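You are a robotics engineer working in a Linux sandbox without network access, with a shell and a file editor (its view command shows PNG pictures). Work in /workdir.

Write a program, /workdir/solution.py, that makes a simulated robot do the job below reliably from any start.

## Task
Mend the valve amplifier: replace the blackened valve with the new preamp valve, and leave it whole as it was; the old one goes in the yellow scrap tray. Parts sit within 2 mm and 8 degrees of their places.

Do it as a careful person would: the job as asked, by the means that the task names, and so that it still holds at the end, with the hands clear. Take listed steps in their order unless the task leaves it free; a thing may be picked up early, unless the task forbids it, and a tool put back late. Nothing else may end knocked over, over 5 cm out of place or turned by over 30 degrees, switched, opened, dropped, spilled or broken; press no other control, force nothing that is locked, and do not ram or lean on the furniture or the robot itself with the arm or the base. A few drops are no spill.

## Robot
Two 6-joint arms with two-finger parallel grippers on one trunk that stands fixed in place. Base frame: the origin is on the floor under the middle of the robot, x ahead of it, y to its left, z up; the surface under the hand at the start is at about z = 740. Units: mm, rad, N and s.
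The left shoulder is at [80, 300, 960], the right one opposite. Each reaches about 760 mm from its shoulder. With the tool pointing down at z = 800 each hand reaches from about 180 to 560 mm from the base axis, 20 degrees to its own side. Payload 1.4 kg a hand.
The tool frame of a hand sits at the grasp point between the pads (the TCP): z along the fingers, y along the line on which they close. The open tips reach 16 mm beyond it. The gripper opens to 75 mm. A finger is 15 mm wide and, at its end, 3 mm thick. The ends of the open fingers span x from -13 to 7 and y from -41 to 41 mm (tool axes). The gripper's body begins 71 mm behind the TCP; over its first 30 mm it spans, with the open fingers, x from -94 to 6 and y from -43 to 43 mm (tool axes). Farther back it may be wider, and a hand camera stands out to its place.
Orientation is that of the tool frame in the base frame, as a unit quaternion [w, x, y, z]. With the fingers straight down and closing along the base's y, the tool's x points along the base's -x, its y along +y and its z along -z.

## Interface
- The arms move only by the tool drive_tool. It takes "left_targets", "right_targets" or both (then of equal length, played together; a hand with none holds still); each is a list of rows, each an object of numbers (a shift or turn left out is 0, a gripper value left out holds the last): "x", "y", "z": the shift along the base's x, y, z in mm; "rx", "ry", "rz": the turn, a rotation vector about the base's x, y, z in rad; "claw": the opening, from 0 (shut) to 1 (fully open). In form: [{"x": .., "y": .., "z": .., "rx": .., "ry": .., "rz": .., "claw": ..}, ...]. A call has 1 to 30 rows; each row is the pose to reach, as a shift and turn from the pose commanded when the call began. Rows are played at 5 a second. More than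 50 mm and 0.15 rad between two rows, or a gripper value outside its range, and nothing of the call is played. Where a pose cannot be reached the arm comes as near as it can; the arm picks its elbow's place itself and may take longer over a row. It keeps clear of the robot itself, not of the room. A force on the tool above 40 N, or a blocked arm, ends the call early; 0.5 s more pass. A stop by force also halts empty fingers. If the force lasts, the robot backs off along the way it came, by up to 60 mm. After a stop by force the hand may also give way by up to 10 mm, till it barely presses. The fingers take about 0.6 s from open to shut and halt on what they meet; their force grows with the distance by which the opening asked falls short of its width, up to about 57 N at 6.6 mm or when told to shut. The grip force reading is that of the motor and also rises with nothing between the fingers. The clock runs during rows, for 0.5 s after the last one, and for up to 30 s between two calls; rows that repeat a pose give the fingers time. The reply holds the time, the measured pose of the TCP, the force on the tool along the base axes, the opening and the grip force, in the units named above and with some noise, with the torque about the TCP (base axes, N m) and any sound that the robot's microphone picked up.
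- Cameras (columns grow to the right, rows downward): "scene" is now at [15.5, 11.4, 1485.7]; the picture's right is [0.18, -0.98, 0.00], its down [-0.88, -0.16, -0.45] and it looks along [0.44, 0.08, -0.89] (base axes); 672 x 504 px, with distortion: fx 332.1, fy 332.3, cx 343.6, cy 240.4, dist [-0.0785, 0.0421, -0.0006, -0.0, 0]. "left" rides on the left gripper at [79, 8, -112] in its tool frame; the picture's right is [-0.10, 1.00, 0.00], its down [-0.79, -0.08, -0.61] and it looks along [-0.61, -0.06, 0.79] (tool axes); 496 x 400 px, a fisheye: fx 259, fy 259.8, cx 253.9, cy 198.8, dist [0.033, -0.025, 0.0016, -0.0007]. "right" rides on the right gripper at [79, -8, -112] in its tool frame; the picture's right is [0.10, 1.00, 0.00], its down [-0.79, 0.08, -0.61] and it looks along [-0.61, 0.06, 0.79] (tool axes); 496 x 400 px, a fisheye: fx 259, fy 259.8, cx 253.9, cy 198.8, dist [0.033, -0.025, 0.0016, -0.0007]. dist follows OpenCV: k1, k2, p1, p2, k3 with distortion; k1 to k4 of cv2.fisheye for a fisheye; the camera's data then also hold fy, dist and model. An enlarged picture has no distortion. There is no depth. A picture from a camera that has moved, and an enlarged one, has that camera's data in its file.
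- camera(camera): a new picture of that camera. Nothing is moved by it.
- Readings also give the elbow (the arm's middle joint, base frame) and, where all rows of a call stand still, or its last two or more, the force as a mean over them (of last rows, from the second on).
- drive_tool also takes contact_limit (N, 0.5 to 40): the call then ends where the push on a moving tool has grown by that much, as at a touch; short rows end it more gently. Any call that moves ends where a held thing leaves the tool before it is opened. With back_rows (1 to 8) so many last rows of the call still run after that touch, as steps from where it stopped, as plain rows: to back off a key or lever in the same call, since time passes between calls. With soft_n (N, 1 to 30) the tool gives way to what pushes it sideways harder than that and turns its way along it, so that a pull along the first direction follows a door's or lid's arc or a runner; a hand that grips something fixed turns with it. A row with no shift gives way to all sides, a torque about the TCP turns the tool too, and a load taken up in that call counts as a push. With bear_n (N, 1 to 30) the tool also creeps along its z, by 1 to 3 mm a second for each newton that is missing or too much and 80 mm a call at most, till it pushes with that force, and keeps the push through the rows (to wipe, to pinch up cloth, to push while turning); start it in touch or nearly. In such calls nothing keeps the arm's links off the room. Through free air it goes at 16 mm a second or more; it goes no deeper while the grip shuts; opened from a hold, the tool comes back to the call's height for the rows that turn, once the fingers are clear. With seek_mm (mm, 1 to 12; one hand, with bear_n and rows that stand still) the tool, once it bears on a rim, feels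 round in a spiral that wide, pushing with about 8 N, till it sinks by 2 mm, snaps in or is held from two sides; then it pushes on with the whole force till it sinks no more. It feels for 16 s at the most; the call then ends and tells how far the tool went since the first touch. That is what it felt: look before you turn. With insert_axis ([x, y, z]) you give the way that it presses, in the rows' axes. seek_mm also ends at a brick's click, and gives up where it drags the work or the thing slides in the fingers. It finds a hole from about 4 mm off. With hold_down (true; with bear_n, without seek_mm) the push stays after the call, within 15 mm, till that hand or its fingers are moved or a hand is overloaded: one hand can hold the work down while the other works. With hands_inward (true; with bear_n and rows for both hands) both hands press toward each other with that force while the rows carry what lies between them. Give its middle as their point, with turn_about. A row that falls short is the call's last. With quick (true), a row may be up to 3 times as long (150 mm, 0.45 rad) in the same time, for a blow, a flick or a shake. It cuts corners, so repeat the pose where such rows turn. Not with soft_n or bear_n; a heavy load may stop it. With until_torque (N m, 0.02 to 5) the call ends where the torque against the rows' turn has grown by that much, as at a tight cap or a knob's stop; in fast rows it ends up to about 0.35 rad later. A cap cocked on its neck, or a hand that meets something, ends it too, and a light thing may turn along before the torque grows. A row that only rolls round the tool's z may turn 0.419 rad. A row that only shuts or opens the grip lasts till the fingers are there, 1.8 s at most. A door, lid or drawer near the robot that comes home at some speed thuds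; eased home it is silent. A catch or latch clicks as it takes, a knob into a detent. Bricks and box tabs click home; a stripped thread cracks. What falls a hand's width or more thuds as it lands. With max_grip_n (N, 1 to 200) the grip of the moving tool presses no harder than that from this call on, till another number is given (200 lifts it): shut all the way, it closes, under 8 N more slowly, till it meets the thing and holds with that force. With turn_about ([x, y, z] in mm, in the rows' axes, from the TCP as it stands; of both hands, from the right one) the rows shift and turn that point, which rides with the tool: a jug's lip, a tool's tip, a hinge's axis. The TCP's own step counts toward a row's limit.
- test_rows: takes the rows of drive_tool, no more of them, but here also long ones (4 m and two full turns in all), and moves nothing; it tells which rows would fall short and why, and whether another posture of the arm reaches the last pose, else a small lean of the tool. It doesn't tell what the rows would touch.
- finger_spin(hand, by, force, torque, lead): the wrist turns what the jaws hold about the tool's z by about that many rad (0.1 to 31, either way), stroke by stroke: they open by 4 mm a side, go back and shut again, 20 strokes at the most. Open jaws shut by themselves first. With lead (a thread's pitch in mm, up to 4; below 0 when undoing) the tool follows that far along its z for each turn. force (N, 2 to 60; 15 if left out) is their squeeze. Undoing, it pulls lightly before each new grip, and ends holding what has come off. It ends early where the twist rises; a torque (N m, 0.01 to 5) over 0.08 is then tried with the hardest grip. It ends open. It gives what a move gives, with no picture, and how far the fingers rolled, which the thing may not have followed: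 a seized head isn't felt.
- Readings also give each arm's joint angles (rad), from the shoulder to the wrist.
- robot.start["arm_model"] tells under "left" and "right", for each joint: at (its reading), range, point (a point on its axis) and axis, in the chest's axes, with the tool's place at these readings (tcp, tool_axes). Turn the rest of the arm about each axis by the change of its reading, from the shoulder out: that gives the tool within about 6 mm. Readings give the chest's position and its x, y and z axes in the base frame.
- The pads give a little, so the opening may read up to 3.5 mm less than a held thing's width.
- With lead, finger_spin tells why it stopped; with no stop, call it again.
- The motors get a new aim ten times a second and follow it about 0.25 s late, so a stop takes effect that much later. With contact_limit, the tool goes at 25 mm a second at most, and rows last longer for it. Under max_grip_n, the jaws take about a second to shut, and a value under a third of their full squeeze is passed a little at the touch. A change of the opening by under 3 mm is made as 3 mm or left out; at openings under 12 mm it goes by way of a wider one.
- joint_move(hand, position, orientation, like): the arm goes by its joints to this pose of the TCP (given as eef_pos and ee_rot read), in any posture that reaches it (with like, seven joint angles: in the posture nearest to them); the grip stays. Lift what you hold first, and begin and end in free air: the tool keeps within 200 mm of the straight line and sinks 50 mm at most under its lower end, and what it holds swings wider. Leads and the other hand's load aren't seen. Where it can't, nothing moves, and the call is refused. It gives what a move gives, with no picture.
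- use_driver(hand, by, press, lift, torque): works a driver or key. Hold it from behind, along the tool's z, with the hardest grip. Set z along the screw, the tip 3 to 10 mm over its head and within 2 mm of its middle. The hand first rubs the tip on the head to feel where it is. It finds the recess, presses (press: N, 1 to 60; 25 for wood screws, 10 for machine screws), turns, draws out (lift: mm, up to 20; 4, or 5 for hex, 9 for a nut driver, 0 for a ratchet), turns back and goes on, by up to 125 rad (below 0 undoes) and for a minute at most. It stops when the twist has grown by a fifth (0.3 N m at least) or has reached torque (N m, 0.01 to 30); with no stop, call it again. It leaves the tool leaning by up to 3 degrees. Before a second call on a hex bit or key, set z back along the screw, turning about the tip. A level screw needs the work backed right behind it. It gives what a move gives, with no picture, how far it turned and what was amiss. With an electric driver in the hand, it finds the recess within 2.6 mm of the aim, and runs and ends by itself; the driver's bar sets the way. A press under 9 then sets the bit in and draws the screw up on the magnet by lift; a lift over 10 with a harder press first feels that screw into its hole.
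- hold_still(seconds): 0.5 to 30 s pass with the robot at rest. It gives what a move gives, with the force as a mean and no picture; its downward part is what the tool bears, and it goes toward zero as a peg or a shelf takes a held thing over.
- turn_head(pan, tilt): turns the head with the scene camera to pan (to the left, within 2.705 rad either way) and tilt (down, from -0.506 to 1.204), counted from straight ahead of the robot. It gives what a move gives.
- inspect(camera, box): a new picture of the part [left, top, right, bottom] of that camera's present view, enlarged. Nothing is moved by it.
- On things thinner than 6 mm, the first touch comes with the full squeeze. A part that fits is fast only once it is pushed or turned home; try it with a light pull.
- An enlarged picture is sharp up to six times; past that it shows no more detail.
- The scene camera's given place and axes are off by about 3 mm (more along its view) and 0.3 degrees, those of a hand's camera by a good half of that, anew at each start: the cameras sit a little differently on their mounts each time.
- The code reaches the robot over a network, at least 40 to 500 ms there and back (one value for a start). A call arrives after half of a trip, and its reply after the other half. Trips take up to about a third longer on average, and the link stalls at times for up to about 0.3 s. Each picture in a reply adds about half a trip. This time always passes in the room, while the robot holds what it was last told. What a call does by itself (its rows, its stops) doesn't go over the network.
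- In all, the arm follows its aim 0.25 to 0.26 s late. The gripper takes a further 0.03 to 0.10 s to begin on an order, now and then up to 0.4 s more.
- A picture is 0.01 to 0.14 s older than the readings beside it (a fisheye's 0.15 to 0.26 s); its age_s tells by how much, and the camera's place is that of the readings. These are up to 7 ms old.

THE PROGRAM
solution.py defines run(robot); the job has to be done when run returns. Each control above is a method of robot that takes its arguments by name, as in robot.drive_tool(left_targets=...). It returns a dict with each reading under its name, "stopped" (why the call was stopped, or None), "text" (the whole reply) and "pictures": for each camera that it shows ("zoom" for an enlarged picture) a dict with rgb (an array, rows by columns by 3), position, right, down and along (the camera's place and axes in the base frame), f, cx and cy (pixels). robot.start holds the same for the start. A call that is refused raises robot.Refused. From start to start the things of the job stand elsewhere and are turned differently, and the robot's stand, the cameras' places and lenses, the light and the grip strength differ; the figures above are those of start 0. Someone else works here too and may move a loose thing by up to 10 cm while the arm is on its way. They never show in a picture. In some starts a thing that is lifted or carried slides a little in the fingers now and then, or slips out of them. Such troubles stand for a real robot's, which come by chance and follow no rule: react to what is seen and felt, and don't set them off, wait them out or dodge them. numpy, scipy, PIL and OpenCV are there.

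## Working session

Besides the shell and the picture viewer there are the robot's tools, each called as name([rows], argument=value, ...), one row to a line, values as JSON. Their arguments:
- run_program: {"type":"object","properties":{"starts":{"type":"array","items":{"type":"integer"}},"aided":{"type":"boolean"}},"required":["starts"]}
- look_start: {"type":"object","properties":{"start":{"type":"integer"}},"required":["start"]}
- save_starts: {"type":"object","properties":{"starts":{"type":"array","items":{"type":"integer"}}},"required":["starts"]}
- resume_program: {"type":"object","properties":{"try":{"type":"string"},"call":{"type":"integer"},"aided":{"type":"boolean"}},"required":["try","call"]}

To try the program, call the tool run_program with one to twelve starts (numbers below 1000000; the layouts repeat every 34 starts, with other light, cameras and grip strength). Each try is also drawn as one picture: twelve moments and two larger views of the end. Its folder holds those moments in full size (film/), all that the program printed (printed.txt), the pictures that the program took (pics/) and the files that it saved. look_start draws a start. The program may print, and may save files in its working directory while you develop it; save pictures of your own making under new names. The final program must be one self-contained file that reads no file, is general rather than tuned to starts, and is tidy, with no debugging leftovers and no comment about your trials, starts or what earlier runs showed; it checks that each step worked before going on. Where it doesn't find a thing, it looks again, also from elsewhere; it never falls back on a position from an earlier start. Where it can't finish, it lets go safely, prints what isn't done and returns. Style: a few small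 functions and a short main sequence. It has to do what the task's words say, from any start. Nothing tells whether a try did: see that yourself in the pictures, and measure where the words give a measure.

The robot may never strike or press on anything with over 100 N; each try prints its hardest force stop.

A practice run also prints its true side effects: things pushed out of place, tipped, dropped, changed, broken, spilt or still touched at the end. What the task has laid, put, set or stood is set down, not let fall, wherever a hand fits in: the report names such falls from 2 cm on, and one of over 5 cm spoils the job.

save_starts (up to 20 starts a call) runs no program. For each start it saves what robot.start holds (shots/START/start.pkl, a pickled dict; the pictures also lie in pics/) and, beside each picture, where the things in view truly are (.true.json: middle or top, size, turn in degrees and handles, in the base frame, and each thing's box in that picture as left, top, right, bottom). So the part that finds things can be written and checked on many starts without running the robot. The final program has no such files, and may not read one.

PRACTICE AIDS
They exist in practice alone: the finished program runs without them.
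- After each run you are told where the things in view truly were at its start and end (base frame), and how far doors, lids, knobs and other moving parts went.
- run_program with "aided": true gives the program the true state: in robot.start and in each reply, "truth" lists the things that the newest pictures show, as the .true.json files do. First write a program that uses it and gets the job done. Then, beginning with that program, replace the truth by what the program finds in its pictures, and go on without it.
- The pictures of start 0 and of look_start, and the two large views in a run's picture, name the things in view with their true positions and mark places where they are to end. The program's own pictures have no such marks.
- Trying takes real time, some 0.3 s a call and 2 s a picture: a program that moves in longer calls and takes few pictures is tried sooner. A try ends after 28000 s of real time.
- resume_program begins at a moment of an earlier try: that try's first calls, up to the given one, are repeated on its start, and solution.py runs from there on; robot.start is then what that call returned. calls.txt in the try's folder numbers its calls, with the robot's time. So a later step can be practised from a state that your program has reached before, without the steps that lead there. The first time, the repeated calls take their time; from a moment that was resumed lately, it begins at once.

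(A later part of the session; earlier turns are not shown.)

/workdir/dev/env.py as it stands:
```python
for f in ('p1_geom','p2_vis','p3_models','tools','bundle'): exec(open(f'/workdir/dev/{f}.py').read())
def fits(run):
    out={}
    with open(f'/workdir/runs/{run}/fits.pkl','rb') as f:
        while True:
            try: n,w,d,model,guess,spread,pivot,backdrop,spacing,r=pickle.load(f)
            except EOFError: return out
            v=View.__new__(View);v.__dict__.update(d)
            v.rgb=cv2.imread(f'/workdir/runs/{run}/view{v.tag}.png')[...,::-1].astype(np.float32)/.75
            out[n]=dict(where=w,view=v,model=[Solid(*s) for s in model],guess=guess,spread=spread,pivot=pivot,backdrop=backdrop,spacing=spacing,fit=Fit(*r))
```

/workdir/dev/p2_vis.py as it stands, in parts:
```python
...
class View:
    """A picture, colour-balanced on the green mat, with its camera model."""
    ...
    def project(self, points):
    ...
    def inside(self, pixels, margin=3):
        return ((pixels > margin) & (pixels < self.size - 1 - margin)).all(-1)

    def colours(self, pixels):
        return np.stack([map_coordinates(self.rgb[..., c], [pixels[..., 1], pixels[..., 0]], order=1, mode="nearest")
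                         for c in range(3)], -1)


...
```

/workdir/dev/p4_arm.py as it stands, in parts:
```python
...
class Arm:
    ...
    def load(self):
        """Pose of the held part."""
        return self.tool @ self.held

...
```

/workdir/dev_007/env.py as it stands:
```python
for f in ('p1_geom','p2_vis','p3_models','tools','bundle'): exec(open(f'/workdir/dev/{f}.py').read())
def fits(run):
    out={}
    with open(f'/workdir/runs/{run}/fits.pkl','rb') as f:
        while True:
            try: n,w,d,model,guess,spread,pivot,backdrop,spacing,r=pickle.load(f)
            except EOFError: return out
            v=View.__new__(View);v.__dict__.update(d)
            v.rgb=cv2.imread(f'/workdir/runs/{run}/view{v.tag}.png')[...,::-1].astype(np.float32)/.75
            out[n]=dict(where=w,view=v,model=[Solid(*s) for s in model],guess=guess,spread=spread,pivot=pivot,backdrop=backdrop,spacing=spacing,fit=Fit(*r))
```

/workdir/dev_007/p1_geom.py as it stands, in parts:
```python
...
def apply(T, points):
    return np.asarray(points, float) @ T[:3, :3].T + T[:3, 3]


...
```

View /workdir/pics/a.png

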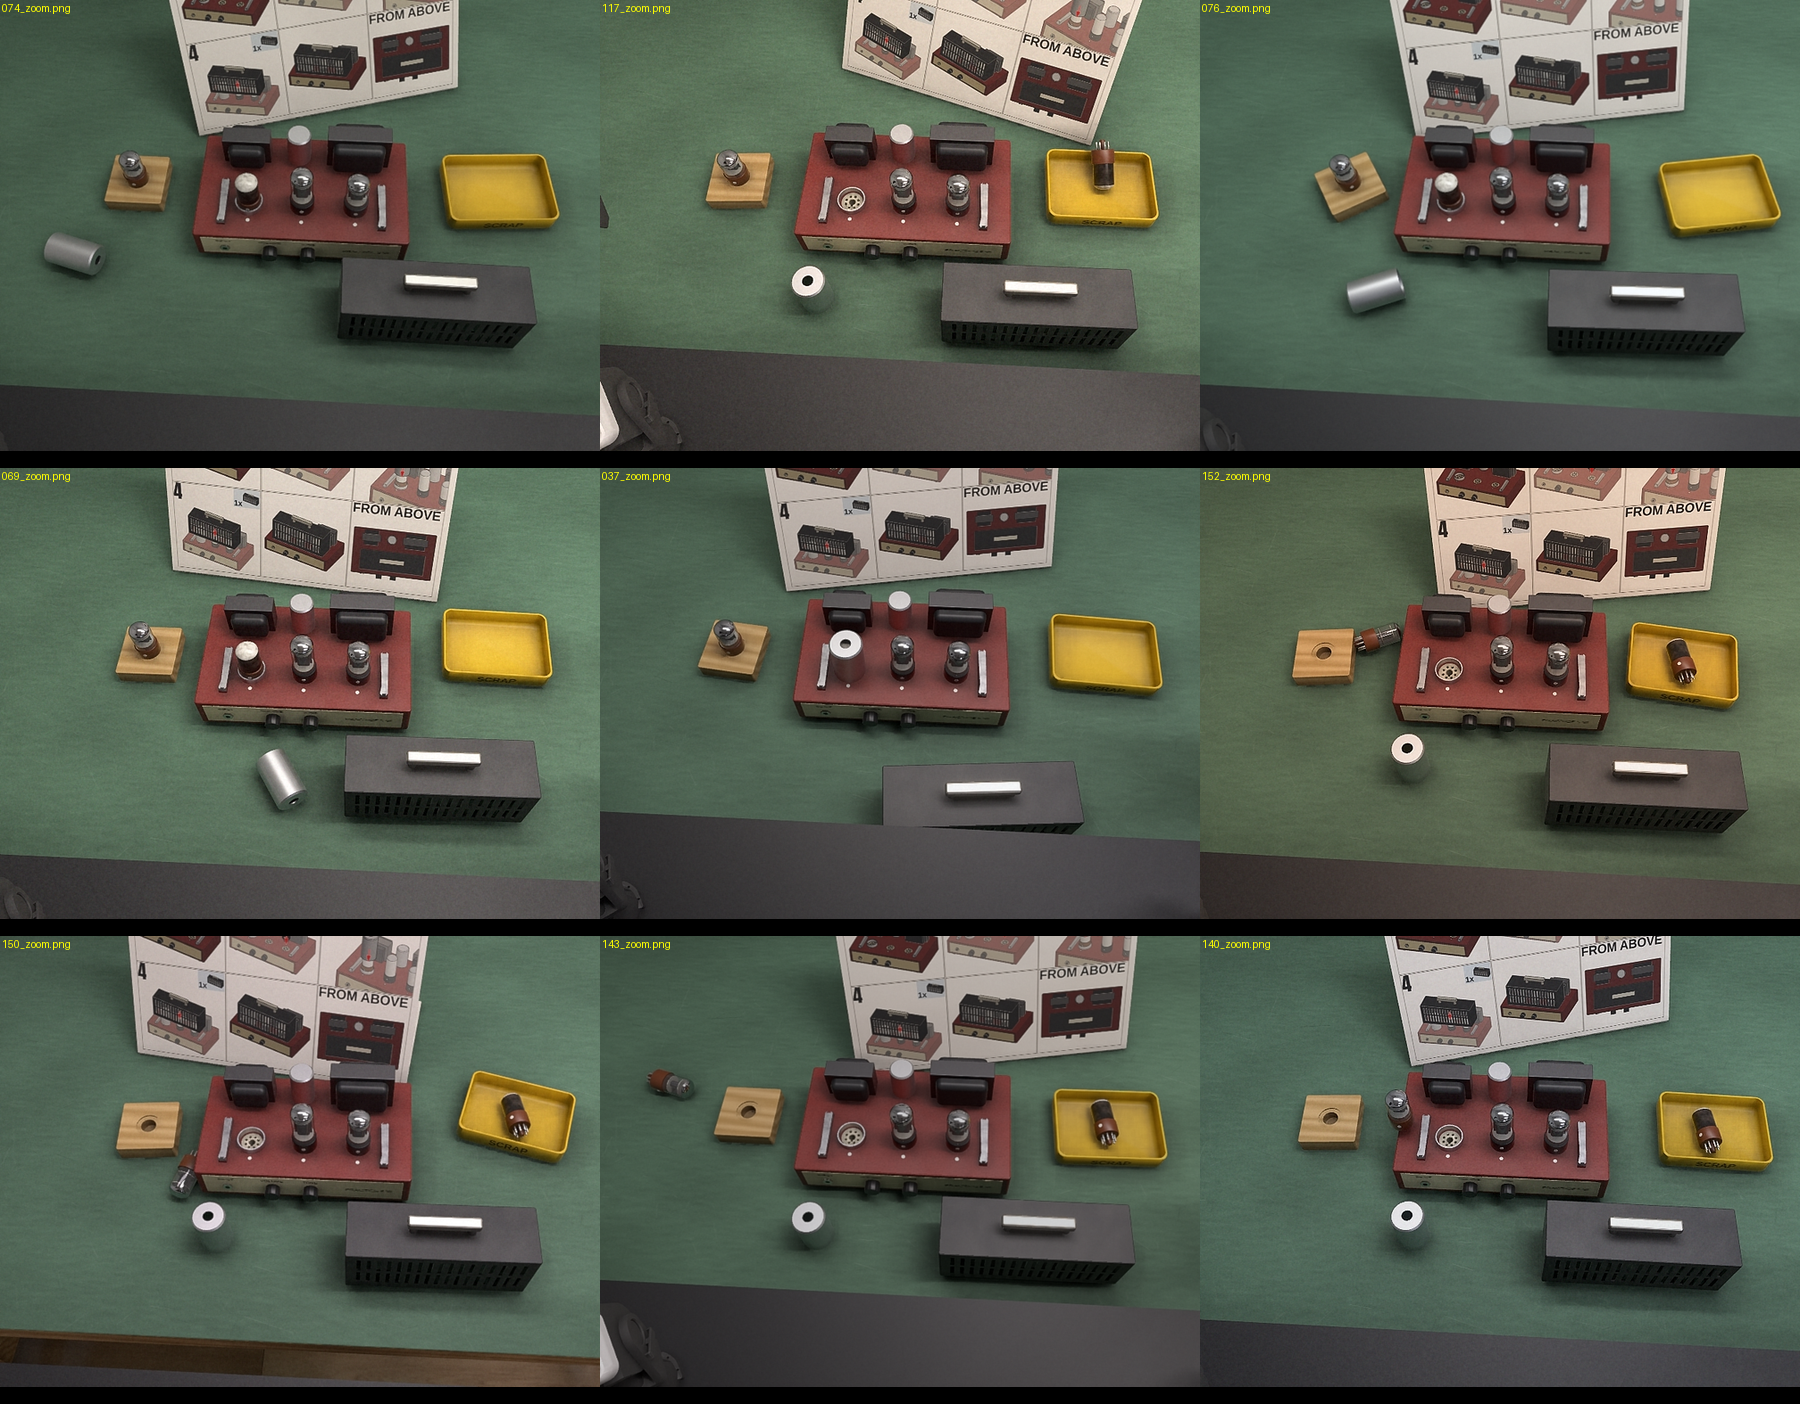

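```bash
cd /workdir && cat > dev/t1.py <<'E'
exec(open('/workdir/dev/env.py').read())
import collections
acc=collections.defaultdict(list)
for run in sorted(os.listdir('runs')):
    if not run.startswith('014'): continue
    F=fits(run)
    for n,f in F.items():
        w=f['where']
        if w=='find_amplifier' or (w.endswith('cage_on') and 'anchor' not in w):
            if f['fit'].share<.6: continue
            T=f['fit'].pose;v=f['view']
            for k,pts in dict(roof=[(x,y,92) for x in(-25,25) for y in(-100,-80,-60)],front=[(-35.5,y,z) for y in range(-100,100,7) for z in (6,86)],handle=[(0,y,118) for y in(-35,-28)],end=[(0,111.8,50)]).items():
                px=v.project(apply(T,pts));ok=v.inside(px)
                if ok.any(): acc[w,k].append(np.median(v.colours(px[ok]),0))
for k,a in acc.items(): print(k,len(a),np.percentile(a,[10,50,90],axis=0).round().astype(int).tolist())
# plate
v=View(load('/workdir/runs/014_start0/pics/'+sorted(p for p in os.listdir('runs/014_start0/pics') if p.endswith('scene.png'))[1]))
im=cv2.resize(np.clip(v.rgb*1.2,0,255).astype(np.uint8),None,fx=2,fy=2)
for z,x,c in ((860,160,(255,0,0)),(893,160,(0,255,0))):
    for p in [(60+45*np.cos(a),s*300+45*np.sin(a),z) for a in np.arange(0,6.3,.3) for s in(-1,1)]+[(x,y,z) for y in range(-400,401,20)]:
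        cv2.circle(im,tuple((v.project(p)*2).astype(int)),2,c,-1)
Image.fromarray(im[400:]).save('pics/a.png')
E
python3 dev/t1.py
```

```text
('find_amplifier', 'roof') 12 [[83, 81, 80], [92, 90, 88], [105, 101, 99]]
('find_amplifier', 'front') 12 [[19, 18, 16], [21, 20, 19], [24, 23, 22]]
('find_amplifier', 'handle') 12 [[193, 188, 175], [208, 201, 187], [251, 240, 222]]
('find_amplifier', 'end') 12 [[76, 74, 74], [83, 83, 81], [95, 92, 91]]
('find<cage_on', 'roof') 31 [[81, 79, 77], [86, 84, 84], [89, 86, 85]]
('find<cage_on', 'front') 31 [[13, 17, 13], [17, 21, 17], [20, 24, 21]]
('find<cage_on', 'handle') 31 [[241, 247, 239], [269, 259, 254], [287, 283, 263]]
('find<cage_on', 'end') 31 [[34, 40, 35], [55, 59, 53], [73, 74, 73]]
('see<take<cage_on', 'roof') 33 [[69, 67, 67], [80, 78, 77], [89, 87, 87]]
('see<take<cage_on', 'front') 33 [[52, 50, 50], [65, 63, 63], [74, 74, 74]]
('see<take<cage_on', 'handle') 33 [[123, 118, 111], [144, 137, 129], [160, 153, 143]]
('see_load<cage_on', 'roof') 18 [[101, 99, 97], [105, 102, 102], [118, 115, 113]]
('see_load<cage_on', 'front') 18 [[24, 26, 23], [31, 33, 31], [35, 36, 34]]
('see_load<cage_on', 'handle') 18 [[198, 191, 178], [205, 196, 183], [222, 216, 202]]
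('see_load<cage_on', 'end') 18 [[54, 53, 52], [67, 66, 64], [71, 70, 70]]
('see_load<seat<cage_on', 'roof') 9 [[102, 100, 98], [111, 107, 106], [121, 117, 115]]
('see_load<seat<cage_on', 'front') 9 [[25, 28, 24], [31, 34, 32], [35, 36, 34]]
('see_load<seat<cage_on', 'handle') 9 [[202, 195, 180], [215, 206, 194], [226, 221, 208]]
('see_load<seat<cage_on', 'end') 9 [[61, 57, 56], [65, 64, 64], [68, 67, 66]]
('cage_on', 'roof') 9 [[103, 100, 98], [109, 105, 104], [120, 117, 115]]
('cage_on', 'front') 9 [[26, 25, 21], [31, 30, 28], [34, 32, 30]]
('cage_on', 'handle') 9 [[229, 224, 209], [238, 236, 226], [259, 254, 241]]
('cage_on', 'end') 9 [[94, 91, 89], [101, 99, 99], [110, 109, 107]]
```

View /workdir/pics/a.png

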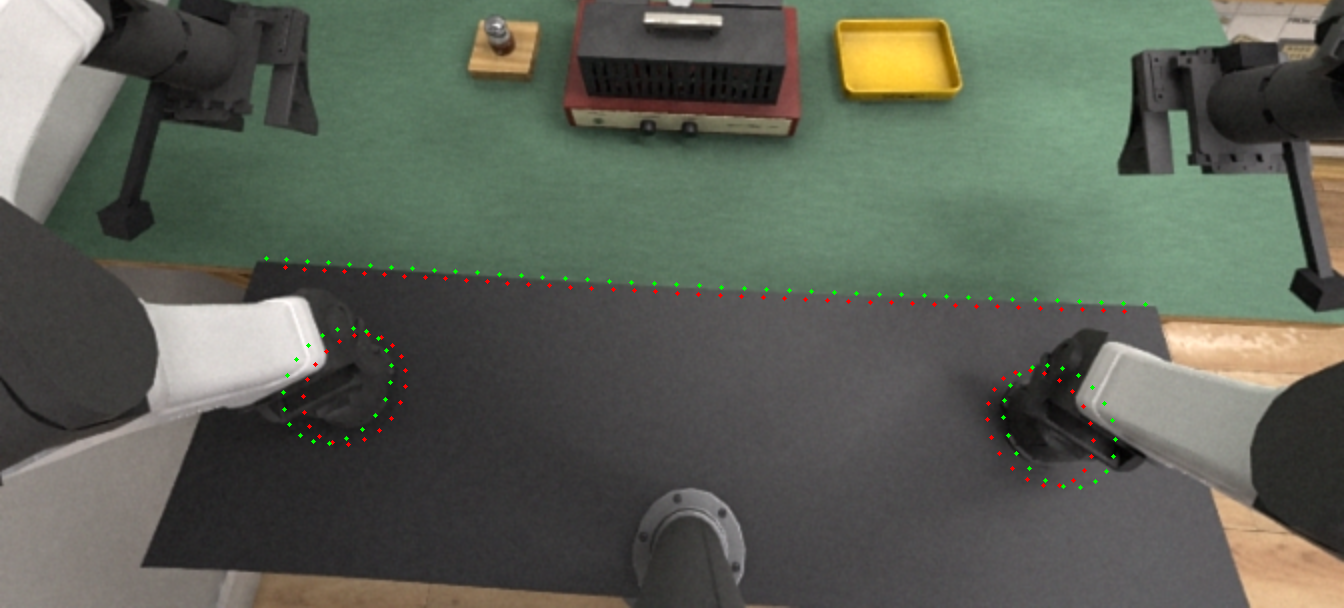

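```bash
cd /workdir && ls && ls dev && cat build.sh resume.sh lg.sh && cat dev/p1_geom.py dev/p2_vis.py
```

```text
build.sh
dev
dev_007
lg.sh
pics
resume.sh
runs
shots
solution.py
start0
summ.py
b.pkl
base0.py
bundle.py
cam.py
clear.py
e1.py
e2.py
e3.py
e4.py
env.py
kin.py
models0.py
mont.py
p1_geom.py
p2_vis.py
p3_models.py
p4_arm.py
p5_job.py
plot.py
py_drop.py
pz_debug.py
reach2.py
scan.py
show.py
t.py
t1.py
t2.py
t_tmp.py
tools.py
v1.py
v2.py
v3.py
#!/bin/bash
cd /workdir/dev; cat p1_geom.py p2_vis.py p3_models.py p4_arm.py p5_job.py $@ > ../solution.py; python3 -m py_compile ../solution.py && rm -rf ../__pycache__
#!/bin/bash
# resume.sh run step [extra parts]
cd /workdir; read n c s <<< "$(grep "^$2 " runs/$1/states.txt | head -n 1)"
echo "RESUME = ('$n', $c, '$s')" > dev/t_tmp.py; shift; shift; ./build.sh pz_debug.py t_tmp.py $@; echo call $c
#!/bin/bash
# lg.sh run from-step to-step : compact log
f=/workdir/runs/$(ls /workdir/runs | grep "^$1")/printed.txt
awk -v a="===== $2" -v b="===== $3" 'index($0,a)==1{p=1} (length(b)>6 && index($0,b)==1){p=0} p' $f | sed -E 's/ stops so far.*//; s/<(cage_off|can_off|scrap_old_valve|fit_new_valve|can_on|cage_on)//; s/^(#[0-9]+) [0-9.]+ /\1 /; s/\[ +/[/g; s/ +/ /g; s/(cmd \[[^ ]+ [^ ]+ [^ ]+) [^]]*\]/\1]/; s/(short \[[^ ]+ [^ ]+ [^ ]+) [^]]*\]/\1]/; s/ pose / /; s/ tool / /'
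from collections import namedtuple

import cv2
import numpy as np
from scipy.ndimage import gaussian_filter1d, map_coordinates, maximum_filter1d
from scipy.spatial.transform import Rotation

X, Y, Z = np.eye(3)
DEG = np.pi / 180


# ---------------------------------------------------------------- poses (4 x 4, mm)

def unit(v):
    return v / (np.linalg.norm(v, axis=-1, keepdims=True) + 1e-12)


def pose(position=(0, 0, 0), turn=(0, 0, 0)):
    T = np.eye(4)
    T[:3, :3] = Rotation.from_rotvec(turn).as_matrix()
    T[:3, 3] = position
    return T


def shift(x=0, y=0, z=0):
    return pose((x, y, z))


def spin(axis, degrees):
    return pose(turn=axis * degrees * DEG)


def apply(T, points):
    return np.asarray(points, float) @ T[:3, :3].T + T[:3, 3]


def gap(A, B):
    """Shift and rotation vector that lead from pose A to pose B."""
    return np.r_[B[:3, 3] - A[:3, 3], Rotation.from_matrix(B[:3, :3] @ A[:3, :3].T).as_rotvec()]


def moved(T, step, pivot=None):
    pivot = T[:3, 3] if pivot is None else pivot
    return pose(pivot + step[:3], step[3:]) @ pose(-pivot) @ T


def heading_of(T):
    return np.arctan2(T[1, 0], T[0, 0]) / DEG


inv = np.linalg.inv


# ---------------------------------------------------------------- pictures and model fitting

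class View:
    """A picture, colour-balanced on the green mat, with its camera model."""

    def __init__(self, picture, gain=None):
        rgb = picture["rgb"].astype(np.float32)
        if gain is None:
            r, g, b = rgb.reshape(-1, 3).T
            mat = (g > 1.08 * r) & (g > b) & (g > 45)
            gain = COLOUR["mat"] / np.median(rgb.reshape(-1, 3)[mat], axis=0) if mat.sum() > 500 else np.ones(3)
        self.gain, self.rgb = gain, (rgb * gain).astype(np.float32)
        self.size = np.array(rgb.shape[1::-1])
        self.eye = np.array(picture["position"], float)
        self.axes = Rotation.from_matrix(np.transpose([picture[k] for k in ("right", "down", "along")])).as_matrix()
        self.f = np.array([picture["f"], picture.get("fy", picture["f"])])
        self.centre = np.array([picture["cx"], picture["cy"]])
        self.dist = np.array(picture.get("dist", np.zeros(5)), float)
        self.fisheye = picture.get("model") == "fisheye"

    def shift_by(self, T):
        self.eye, self.axes = apply(T, self.eye), T[:3, :3] @ self.axes

    def project(self, points):
        x, y, z = np.moveaxis((np.asarray(points, float) - self.eye) @ self.axes, -1, 0)
        k = self.dist
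        if self.fisheye:
            r = np.hypot(x, y) + 1e-9
            angle = np.arctan2(r, z)
            scale = angle * np.polyval([*k[::-1], 1], angle ** 2) / r
            return np.stack([x * scale, y * scale], -1) * self.f + self.centre
        x, y = x / np.maximum(z, 1), y / np.maximum(z, 1)
        r = x * x + y * y
        scale = np.polyval([k[4], k[1], k[0], 1], r) + 2 * k[2] * y + 2 * k[3] * x
        return np.stack([x * scale + k[3] * r, y * scale + k[2] * r], -1) * self.f + self.centre

    def inside(self, pixels, margin=3):
        return ((pixels > margin) & (pixels < self.size - 1 - margin)).all(-1)

    def colours(self, pixels):
        return np.stack([map_coordinates(self.rgb[..., c], [pixels[..., 1], pixels[..., 0]], order=1, mode="nearest")
                         for c in range(3)], -1)


class Solid(namedtuple("Solid", "frame half colour circular rounding traced")):
    """A box or cylinder of a model. One that is not traced only hides or backs the others."""

    def distance(self, eye, rays, shrink):
        """How far along each ray the solid begins (inf for a miss)."""
        eye, rays = apply(inv(self.frame), eye), rays @ self.frame[:3, :3]
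        half = np.maximum(self.half - shrink, 0.01)
        with np.errstate(all="ignore"):
            a, b = (-half - eye) / rays, (half - eye) / rays
            near, far = np.minimum(a, b).max(-1), np.maximum(a, b).min(-1)
            if self.circular:
                flat = (rays[:, :2] ** 2).sum(-1)
                mid = -rays[:, :2] @ eye[:2] / flat
                chord = np.sqrt(mid ** 2 - (eye[:2] @ eye[:2] - half[0] ** 2) / flat)
                near, far = np.maximum(near, mid - chord), np.minimum(far, mid + chord)
            return np.where((near <= far) & (near > 0), near, np.inf)

    def outline(self, eye, spacing):
        """Points of the outline as seen from the eye, with the directions along it and out of it."""
        half, turn = np.maximum(self.half - self.rounding, 0.01), self.frame[:3, :3]

        def line(middle, axis, reach):
            count = int(2 * reach / spacing)
            return middle + np.outer((np.arange(count) - (count - 1) / 2) * spacing, axis), np.tile(axis, (count, 1))

        if self.circular:
            angles = np.linspace(0, 2 * np.pi, max(16, int(2 * np.pi * self.half[0] / spacing)), endpoint=False)
            radial = np.stack([np.cos(angles), np.sin(angles), 0 * angles], -1)
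            lines = [(half[0] * radial + end * half[2] * Z, np.cross(Z, radial)) for end in (-1, 1)]
            toward = apply(inv(self.frame), eye) * (1, 1, 0)
            angle = np.arccos(half[0] / max(half[0], np.linalg.norm(toward)))
            lines += [line(apply(pose(turn=side * angle * Z), unit(toward) * half[0]), Z, half[2]) for side in (-1, 1)]
        else:
            lines = [line((a * u + b * v) * half, w, w @ half - 1)
                     for u, v, w in ((X, Y, Z), (Y, Z, X), (Z, X, Y)) for a in (-1, 1) for b in (-1, 1)]
        spokes, along = (np.vstack(part) @ turn.T for part in zip(*lines))
        points = spokes + self.frame[:3, 3]
        out = unit(np.cross(along, points - eye))
        out *= np.sign((out * spokes).sum(-1))[:, None]
        keep = np.isinf(self.distance(eye, unit(points + 0.005 * out - eye), self.rounding))
        return (points + self.rounding * out)[keep], along[keep], out[keep]


def box(xs, ys, zs, colour, rounding=0.0, traced=True, circular=False):
    spans = np.array([xs, ys, zs], float)
    return Solid(pose(spans.mean(1)), np.ptp(spans, axis=1) / 2, COLOUR[colour], circular, rounding, traced)


def cylinder(x, y, radius, zs, colour, **options):
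    return box((x - radius, x + radius), (y - radius, y + radius), zs, colour, circular=True, **options)


def placed(model, T, **changes):
    return [solid._replace(frame=T @ solid.frame, **changes) for solid in model]


Edges = namedtuple("Edges", "points pixels normals inner outer")
Fit = namedtuple("Fit", "pose share count")


def visible_edges(view, model, T, backdrop, spacing):
    """The model's outline points that lie in view, with the colours expected on their two sides."""
    eye = apply(inv(T), view.eye)
    traced = [i for i, solid in enumerate(model) if solid.traced]
    outlines = [model[i].outline(eye, spacing) for i in traced]
    owner = np.repeat(traced, [len(o[0]) for o in outlines])
    points, along, out = (np.vstack(part) for part in zip(*outlines))
    depth = np.linalg.norm(points - eye, axis=1)
    margin = out * depth[:, None] * 1.5 / view.f[0]
    inside, outside = (np.array([solid.distance(eye, unit(points + side * margin - eye), 0.3 * solid.rounding)
                                 for solid in model]) for side in (-1, 1))
    inside[owner, np.arange(len(owner))] = outside[owner, np.arange(len(owner))] = np.inf
    palette = np.array([solid.colour for solid in model])
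    inner = palette[owner]
    outer = np.where(np.isinf(outside.min(0))[:, None], COLOUR[backdrop], palette[outside.argmin(0)])
    points, along, out = apply(T, points), along @ T[:3, :3].T, out @ T[:3, :3].T
    pixels = view.project(points)
    normals = unit(view.project(points + 0.1 * along) - pixels)[:, ::-1] * (1, -1)
    normals *= np.sign(((view.project(points + 0.1 * out) - pixels) * normals).sum(1))[:, None]
    keep = np.minimum(inside.min(0), outside.min(0)) > depth * (1 - 5 / view.f[0])
    keep &= (np.abs(inner - outer).max(1) > 12) & view.inside(pixels) & ((points - view.eye) @ view.axes[:, 2] > 10)
    return Edges(*(part[keep] for part in (points, pixels, normals, inner, outer)))


def edge_strength(view, edges, offsets, span):
    """How much the picture looks like each edge's colour step, at these offsets along its normal (1 = fully)."""
    inner, outer = edges.inner, edges.outer
    shading = 0.1 * (inner[:, :, None] * inner[:, None] + outer[:, :, None] * outer[:, None]) + 150 * np.eye(3)
    channel = np.linalg.solve(shading, (outer - inner)[..., None])[..., 0]
    channel /= (channel * (outer - inner)).sum(1, keepdims=True)
    pixels = edges.pixels[:, None] + edges.normals[:, None] * offsets[:, None]
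    tangent = edges.normals[:, None, ::-1] * (1, -1)
    rgb = np.mean([view.colours(pixels + k * tangent) for k in (-1, 0, 1)], 0)
    per_pixel = 1 / (offsets[1] - offsets[0])
    slope = gaussian_filter1d((rgb * channel[:, None]).sum(-1), per_pixel, order=1) * per_pixel
    light = (gaussian_filter1d(rgb.mean(-1), span * per_pixel) + 20) / ((inner + outer).mean(1, keepdims=True) / 2 + 20)
    return 4 * slope / np.maximum(light, 0.3) * view.inside(pixels, 1)


def search(strength, slopes, tries=1200):
    """The step (in units of the spread) that lays most of the outline on edges; slopes are pixels per unit."""
    random, reach = np.random.default_rng(0), strength.shape[1] // 2
    mean, root = np.zeros(slopes.shape[1]), np.eye(slopes.shape[1])
    for _ in range(9):
        blur = max(0.6, 0.2 * np.median(np.linalg.norm(slopes @ root, axis=1)))
        score = gaussian_filter1d(maximum_filter1d(np.clip(strength - 0.1, 0, 0.5), 2 * int(blur) + 1), blur)
        steps = mean + random.standard_normal((tries, len(mean))) @ root.T
        columns = np.clip(np.rint(steps @ slopes.T + reach).astype(int), 0, 2 * reach)
        total = score[np.arange(len(score)), columns].mean(1) - 0.002 * (steps ** 2).sum(1)
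        best = steps[np.argsort(-total)[:tries // 20]]
        mean = best.mean(0)
        root = np.linalg.cholesky(np.atleast_2d(np.cov(best.T)) + 0.1 * root @ root.T)
    return mean


def nearest_edges(view, edges, reach):
    """Offset in pixels of the edge next to each outline point, and a weight for it."""
    offsets = np.arange(-reach - 3, reach + 3.1, 0.5)
    strength = edge_strength(view, edges, offsets, 20)
    peak = (strength * np.exp(-0.5 * (offsets / reach) ** 2))[:, 3:-3].argmax(1) + 3
    rows = np.arange(len(peak))
    for _ in range(2):
        peak += np.argmax([strength[rows, peak + k] for k in (-1, 0, 1)], 0) - 1
    a, b, c = (strength[rows, peak + k] for k in (-1, 0, 1))
    found = offsets[peak] + 0.25 * (c - a) / np.maximum(2 * b - a - c, 1e-6)
    return found, np.clip((b - 0.12) / 0.3, 0, 1) * (b >= np.maximum(a, c))


def fit(view, model, guess, spread, pivot=None, backdrop="mat", spacing=4.0):
    """Pose of the model in the picture. Spread: how far the guess may be off, in mm and degrees about the pivot."""
    pivot = guess[:3, 3] if pivot is None else pivot
    basis = (np.diag(spread) if np.ndim(spread) == 1 else np.array(spread)) * [1, 1, 1, DEG, DEG, DEG]
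    basis = basis[basis.any(1)]
    step = np.zeros(len(basis))
    for reach in (0, 5, 3, 2):
        T = moved(guess, step @ basis, pivot)
        edges = visible_edges(view, model, T, backdrop, spacing)
        if len(edges.points) < 12:
            return Fit(guess, 0.0, 0)
        nudges = [moved(guess, (step + 0.01 * e) @ basis, pivot) @ inv(T) for e in np.eye(len(basis))]
        slopes = np.transpose([((view.project(apply(N, edges.points)) - edges.pixels) * edges.normals).sum(1) / 0.01
                               for N in nudges])
        if not reach:
            wide = int(np.clip(2.5 * np.percentile(np.linalg.norm(slopes, axis=1), 80), 8, 120))
            step = search(edge_strength(view, edges, np.arange(-wide, wide + 1.0), 3), slopes)
            continue
        found, trust = nearest_edges(view, edges, reach)
        change = np.zeros(len(basis))
        for scale in np.geomspace(reach, 0.2 * reach + 0.3, 6):
            weight = trust / (1 + ((found - slopes @ change) / scale) ** 2) ** 2
            weighted = slopes.T * weight
            change = np.linalg.solve(weighted @ slopes + np.eye(len(basis)), weighted @ found - step)
        step = step + change
    agrees = (trust > 0.2) & (np.abs(found - slopes @ change) < 1.2)
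    return Fit(moved(guess, step @ basis, pivot), agrees.mean(), agrees.sum())


def likeness(view, colour):
    """Picture of how nearly each pixel has this colour, whatever the shade."""
    def features(rgb):
        r, g, b = np.moveaxis(np.log(rgb + 12), -1, 0)
        return np.stack([(r - g) / 0.13, (g - b) / 0.15, (r + g + b) / 1.6], -1)

    seen = features(cv2.GaussianBlur(view.rgb, (0, 0), 0.7))
    odds = lambda c: 1 / (1 + ((seen - features(c)) ** 2).sum(-1)) ** 2
    return odds(colour) / sum(odds(c) for c in COLOUR.values())


def find(view, model, middle, reach, turns=(0,), spread=(5, 5, 2, 0, 0, 5), spacing=4.0):
    """The best fit of the model anywhere within reach (x, y) of the middle pose, at any of these turns."""
    grid = np.mgrid[-reach[0]:reach[0] + 1:5, -reach[1]:reach[1] + 1:5, 0:1].reshape(3, -1).T
    maps, candidates = {}, []
    for turn in turns:
        T = spin(Z, turn) @ pose(-middle[:3, 3]) @ middle
        T[:3, 3] = middle[:3, 3]
        edges = visible_edges(view, model, T, "mat", 2 * spacing)
        score = np.zeros(len(grid))
        for point, pixel, normal, inner, outer in zip(*edges):
            at, sides = view.project(point + grid), []
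            width = max(1.5, 3 * view.f[0] / np.linalg.norm(point - view.eye))
            for colour, side in ((inner, -width), (outer, width)):
                if tuple(colour) not in maps:
                    maps[tuple(colour)] = likeness(view, colour)
                sides.append(map_coordinates(maps[tuple(colour)], (at + side * normal).T[::-1], order=0))
            score += np.sqrt(sides[0] * sides[1]) / len(edges.points)
        candidates.append((score.max(), pose(grid[score.argmax()]) @ T))
    candidates.sort(key=lambda candidate: -candidate[0])
    return max((fit(view, model, T, spread, spacing=spacing) for _, T in candidates[:3]), key=lambda f: f.count)
```

```bash
cd /workdir && cat dev/p3_models.py dev/p4_arm.py
```

```text
# ---------------------------------------------------------------- the things of the job
# Each model has its origin in the middle of its foot, x away from its front, z up. The amplifier's origin is on
# its deck under the middle valve; a valve's is under its base, where the pins begin.

COLOUR = {name: np.array(rgb, float) for name, rgb in dict(
    mat=(78, 100, 82), red=(112, 58, 56), cream=(105, 102, 80), black=(42, 42, 42), grey=(66, 64, 64),
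    steel=(135, 133, 130), white=(185, 185, 180), wood=(165, 128, 82), yellow=(185, 148, 45), brown=(62, 34, 18),
    glass=(80, 74, 72), soot=(52, 47, 43), mica=(110, 108, 102), tin=(88, 100, 88)).items()}

CHASSIS = [box((-49.5, 110), (-140, 140), (-56, 0), "red", rounding=2.5),
           box((-51.5, -49.5), (-129.5, 129.5), (-45.2, -6), "cream"),
           *(box((-64, -50), (y - 10, y + 10), (-40, -20), "black", traced=False) for y in (-10, 40)),
           box((66.5, 89.5), (46, 110), (0, 46), "grey"), box((57, 99), (55, 103), (0, 42), "grey", traced=False),
           box((66.5, 89.5), (-114, -30), (0, 58), "grey"), box((57, 99), (-106, -38), (0, 54), "grey", traced=False),
           cylinder(78, 8, 16, (0, 48), "red", traced=False), cylinder(78, 8, 16, (49.9, 50), "white")]
DECK = [*(cylinder(-25.3, y, 2.5, (0.2, 0.3), "white") for y in (-70, 0, 70)),
        *(box((-33, 33), (y - 6, y + 6), (0, 11), "steel", traced=False) for y in (-104, 104)),
        cylinder(0, 0, 16, (0, 76), "glass", traced=False), cylinder(0, -70, 16, (0, 68), "glass", traced=False)]
COLLAR = [cylinder(0, 70, 18.1, (8.9, 9), "white")]
CAGE = [box((-35.5, 35.5), (-111.8, 111.8), (0, 92), "black"), box((-7, 7), (-42, 42), (108, 118), "steel", rounding=2.5)]
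CAN = [cylinder(0, 0, 21.15, (-0.7, 63.7), "tin"), cylinder(0, 0, 19.1, (65.5, 65.6), "white"),
       cylinder(0, 0, 6.6, (65.6, 65.65), "black")]
STAND = [box((-40, 40), (-40, 40), (0, 24), "wood", rounding=3)]
TRAY = [box((-55, 55), (-75, 75), (0, 30), "yellow", rounding=8)]
VALVE = [cylinder(0, 0, 15.7, (0, 19.5), "brown"), cylinder(0, 0, 14, (19.5, 19.6), "soot", traced=False),
         *placed([cylinder(0, 0, 2.55, (15.7, 15.8), "white")], shift(z=10.5) @ spin(Y, -90)),
         *(cylinder(0, 0, 13, (z - 0.1, z), "mica") for z in (25.9, 42.9)),
         box((-6, 6), (-8, 8), (25.9, 42.7), "soot", traced=False), cylinder(0, 0, 13.5, (49, 55), "black", traced=False)]
SOOTY_VALVE = [cylinder(0, 0, 15, (0, 57), "soot", traced=False)]
SOCKET = shift(y=70)
IN_STAND = shift(z=22)
DECK_HEIGHT = 62


def gripper(width):
    """The hand in its own frame, as far as it hides things from its camera."""
    fingers = [box((x, 7), (side * width / 2, side * (width / 2 + thick)), zs, "black", traced=False) for side in (-1, 1)
               for x, thick, zs in ((-13, 4, (-5, 16)), (-30, 8, (-35, -5)), (-70, 12, (-71, -35)))]
    return [*fingers, box((-94, 8), (-50, 50), (-140, -69), "black", traced=False)]


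def grip(height, heading, lean):
    """Tool pose that takes an upright thing at this height, the fingers leaning toward the heading."""
    return shift(z=height) @ spin(Z, heading) @ spin(Y, 180 - lean)


# ---------------------------------------------------------------- the arms

class Trouble(Exception):
    """A step did not work."""


class Arm:
    """One arm. Its readings are off by some mm and degrees; `error` is that offset, as last seen by its camera."""
    MOST_DOUBT = np.array([7, 7, 7, 3, 3, 3.0])

    def __init__(self, robot, side):
        self.robot, self.side = robot, side
        self.error, self.doubt = np.zeros(6), self.MOST_DOUBT
        self.gain = View(robot.start["pictures"][side]).gain
        self.part = self.held = self.wide = None
        self.snapped = False
        self.note(robot.start)

    def note(self, reply):
        turn = Rotation.from_quat(np.roll(reply[self.side + "_ee_rot"], -1)).as_rotvec()
        self.read = pose(reply[self.side + "_eef_pos"], turn)
        self.push, self.width = reply[self.side + "_force"][2], reply[self.side + "_grip_width"]
        self.snapped |= "snap" in reply["text"]
        self.reply = reply

    @property
    def tool(self):
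        return moved(self.read, self.error)

    @property
    def load(self):
        """Pose of the held part."""
        return self.tool @ self.held

    def drive(self, step, count=1, rest=1, opening=None, **options):
        """Shift and turn the commanded pose by this step in so many rows, then stand still for some more."""
        shares = np.minimum(np.arange(1, count + rest + 1) / count, 1)
        rows = [dict(zip(("x", "y", "z", "rx", "ry", "rz"), map(float, share * step))) for share in shares]
        if opening is not None:
            rows = [dict(row, claw=min(1.0, opening / 75)) for row in rows]
        reply = self.robot.drive_tool(**{self.side + "_targets": rows}, **options)
        self.note(reply)
        if self.part and self.width < 0.6 * self.part.width:
            name, self.part = self.part.name, None
            raise Trouble(f"the {name} slipped out of the {self.side} hand")
        if reply["stopped"]:
            raise Trouble(f"the {self.side} arm was stopped: {reply['stopped']}")

    def move(self, target, pace=25, opening=None):
        """Straight to the target, by about `pace` mm a row."""
        step = gap(self.read, moved(target, -self.error))
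        length, angle = np.linalg.norm(step[:3]), np.linalg.norm(step[3:])
        self.doubt = np.minimum(self.doubt + (length / 500 + angle / 2) * self.MOST_DOUBT, self.MOST_DOUBT)
        self.drive(step, int(np.clip(np.ceil(max(length / pace, angle / 0.09)), 1, 28)), opening=opening)

    def settle(self, target, within, pace=10):
        """Move, then work off what friction and sag leave of the way."""
        for tries in range(7):
            miss = gap(self.tool, target)
            length = np.linalg.norm(miss[:3])
            if length < within and np.linalg.norm(miss[3:]) < within * DEG:
                break
            if tries > 1 and length > 12:
                raise Trouble(f"the {self.side} hand does not get where it should")
            self.move(target, pace)

    def rise(self, height):
        if self.tool[2, 3] < height - 10:
            self.move(shift(z=height - self.tool[2, 3]) @ self.tool, 12)

    def travel(self, target, height, opening=None):
        """Up to a safe height, across, and down to the target."""
        over = shift(z=max(0, height - target[2, 3])) @ target
        self.rise(height)
        self.move(over, opening=opening)
        if target[2, 3] < height - 1:
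            self.settle(over, 8)
            self.move(target, 15)

    def set_opening(self, opening, **options):
        self.drive(np.zeros(6), 3, opening=opening, **options)

    def look(self, at=None, size=0):
        """A picture of the hand camera, placed by the known error; enlarged about a point if one is given."""
        if at is None:
            view = self.wide = View(self.robot.camera(camera=self.side)["pictures"][self.side], self.gain)
        else:
            view = enlarged(self.robot, self.side, self.wide, at, size)
        view.shift_by(self.tool @ inv(self.read))
        return view

    def in_the_way(self, T):
        """The hand and its load as solids in the frame T."""
        load = placed(self.part.model, self.held, traced=False) if self.part else []
        return placed(gripper(self.width) + load, inv(T) @ self.tool)

    def anchor(self, view, model, known):
        """Learn the error from a thing whose true pose is known."""
        found = fit(view, model + self.in_the_way(known), known, self.doubt, self.tool[:3, 3])
        if found.count < 70 or found.share < 0.55:
            return False
        view.shift_by(known @ inv(found.pose))
        self.error = gap(self.read, known @ inv(found.pose) @ self.tool)
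        self.doubt = 0.3 * self.MOST_DOUBT
        return True


def enlarged(robot, camera, wide, at, size):
    """A new, enlarged picture of the region of this size (mm) about a point; `wide` is the camera's whole view."""
    half = 0.5 * size * wide.f[0] / np.linalg.norm(at - wide.eye) * wide.size / wide.size[0]
    middle = np.clip(wide.project(at), half, wide.size - half)
    reply = robot.inspect(camera=camera, box=[int(v) for v in (*(middle - half), *(middle + half))])
    return View(reply["pictures"]["zoom"], wide.gain)
```

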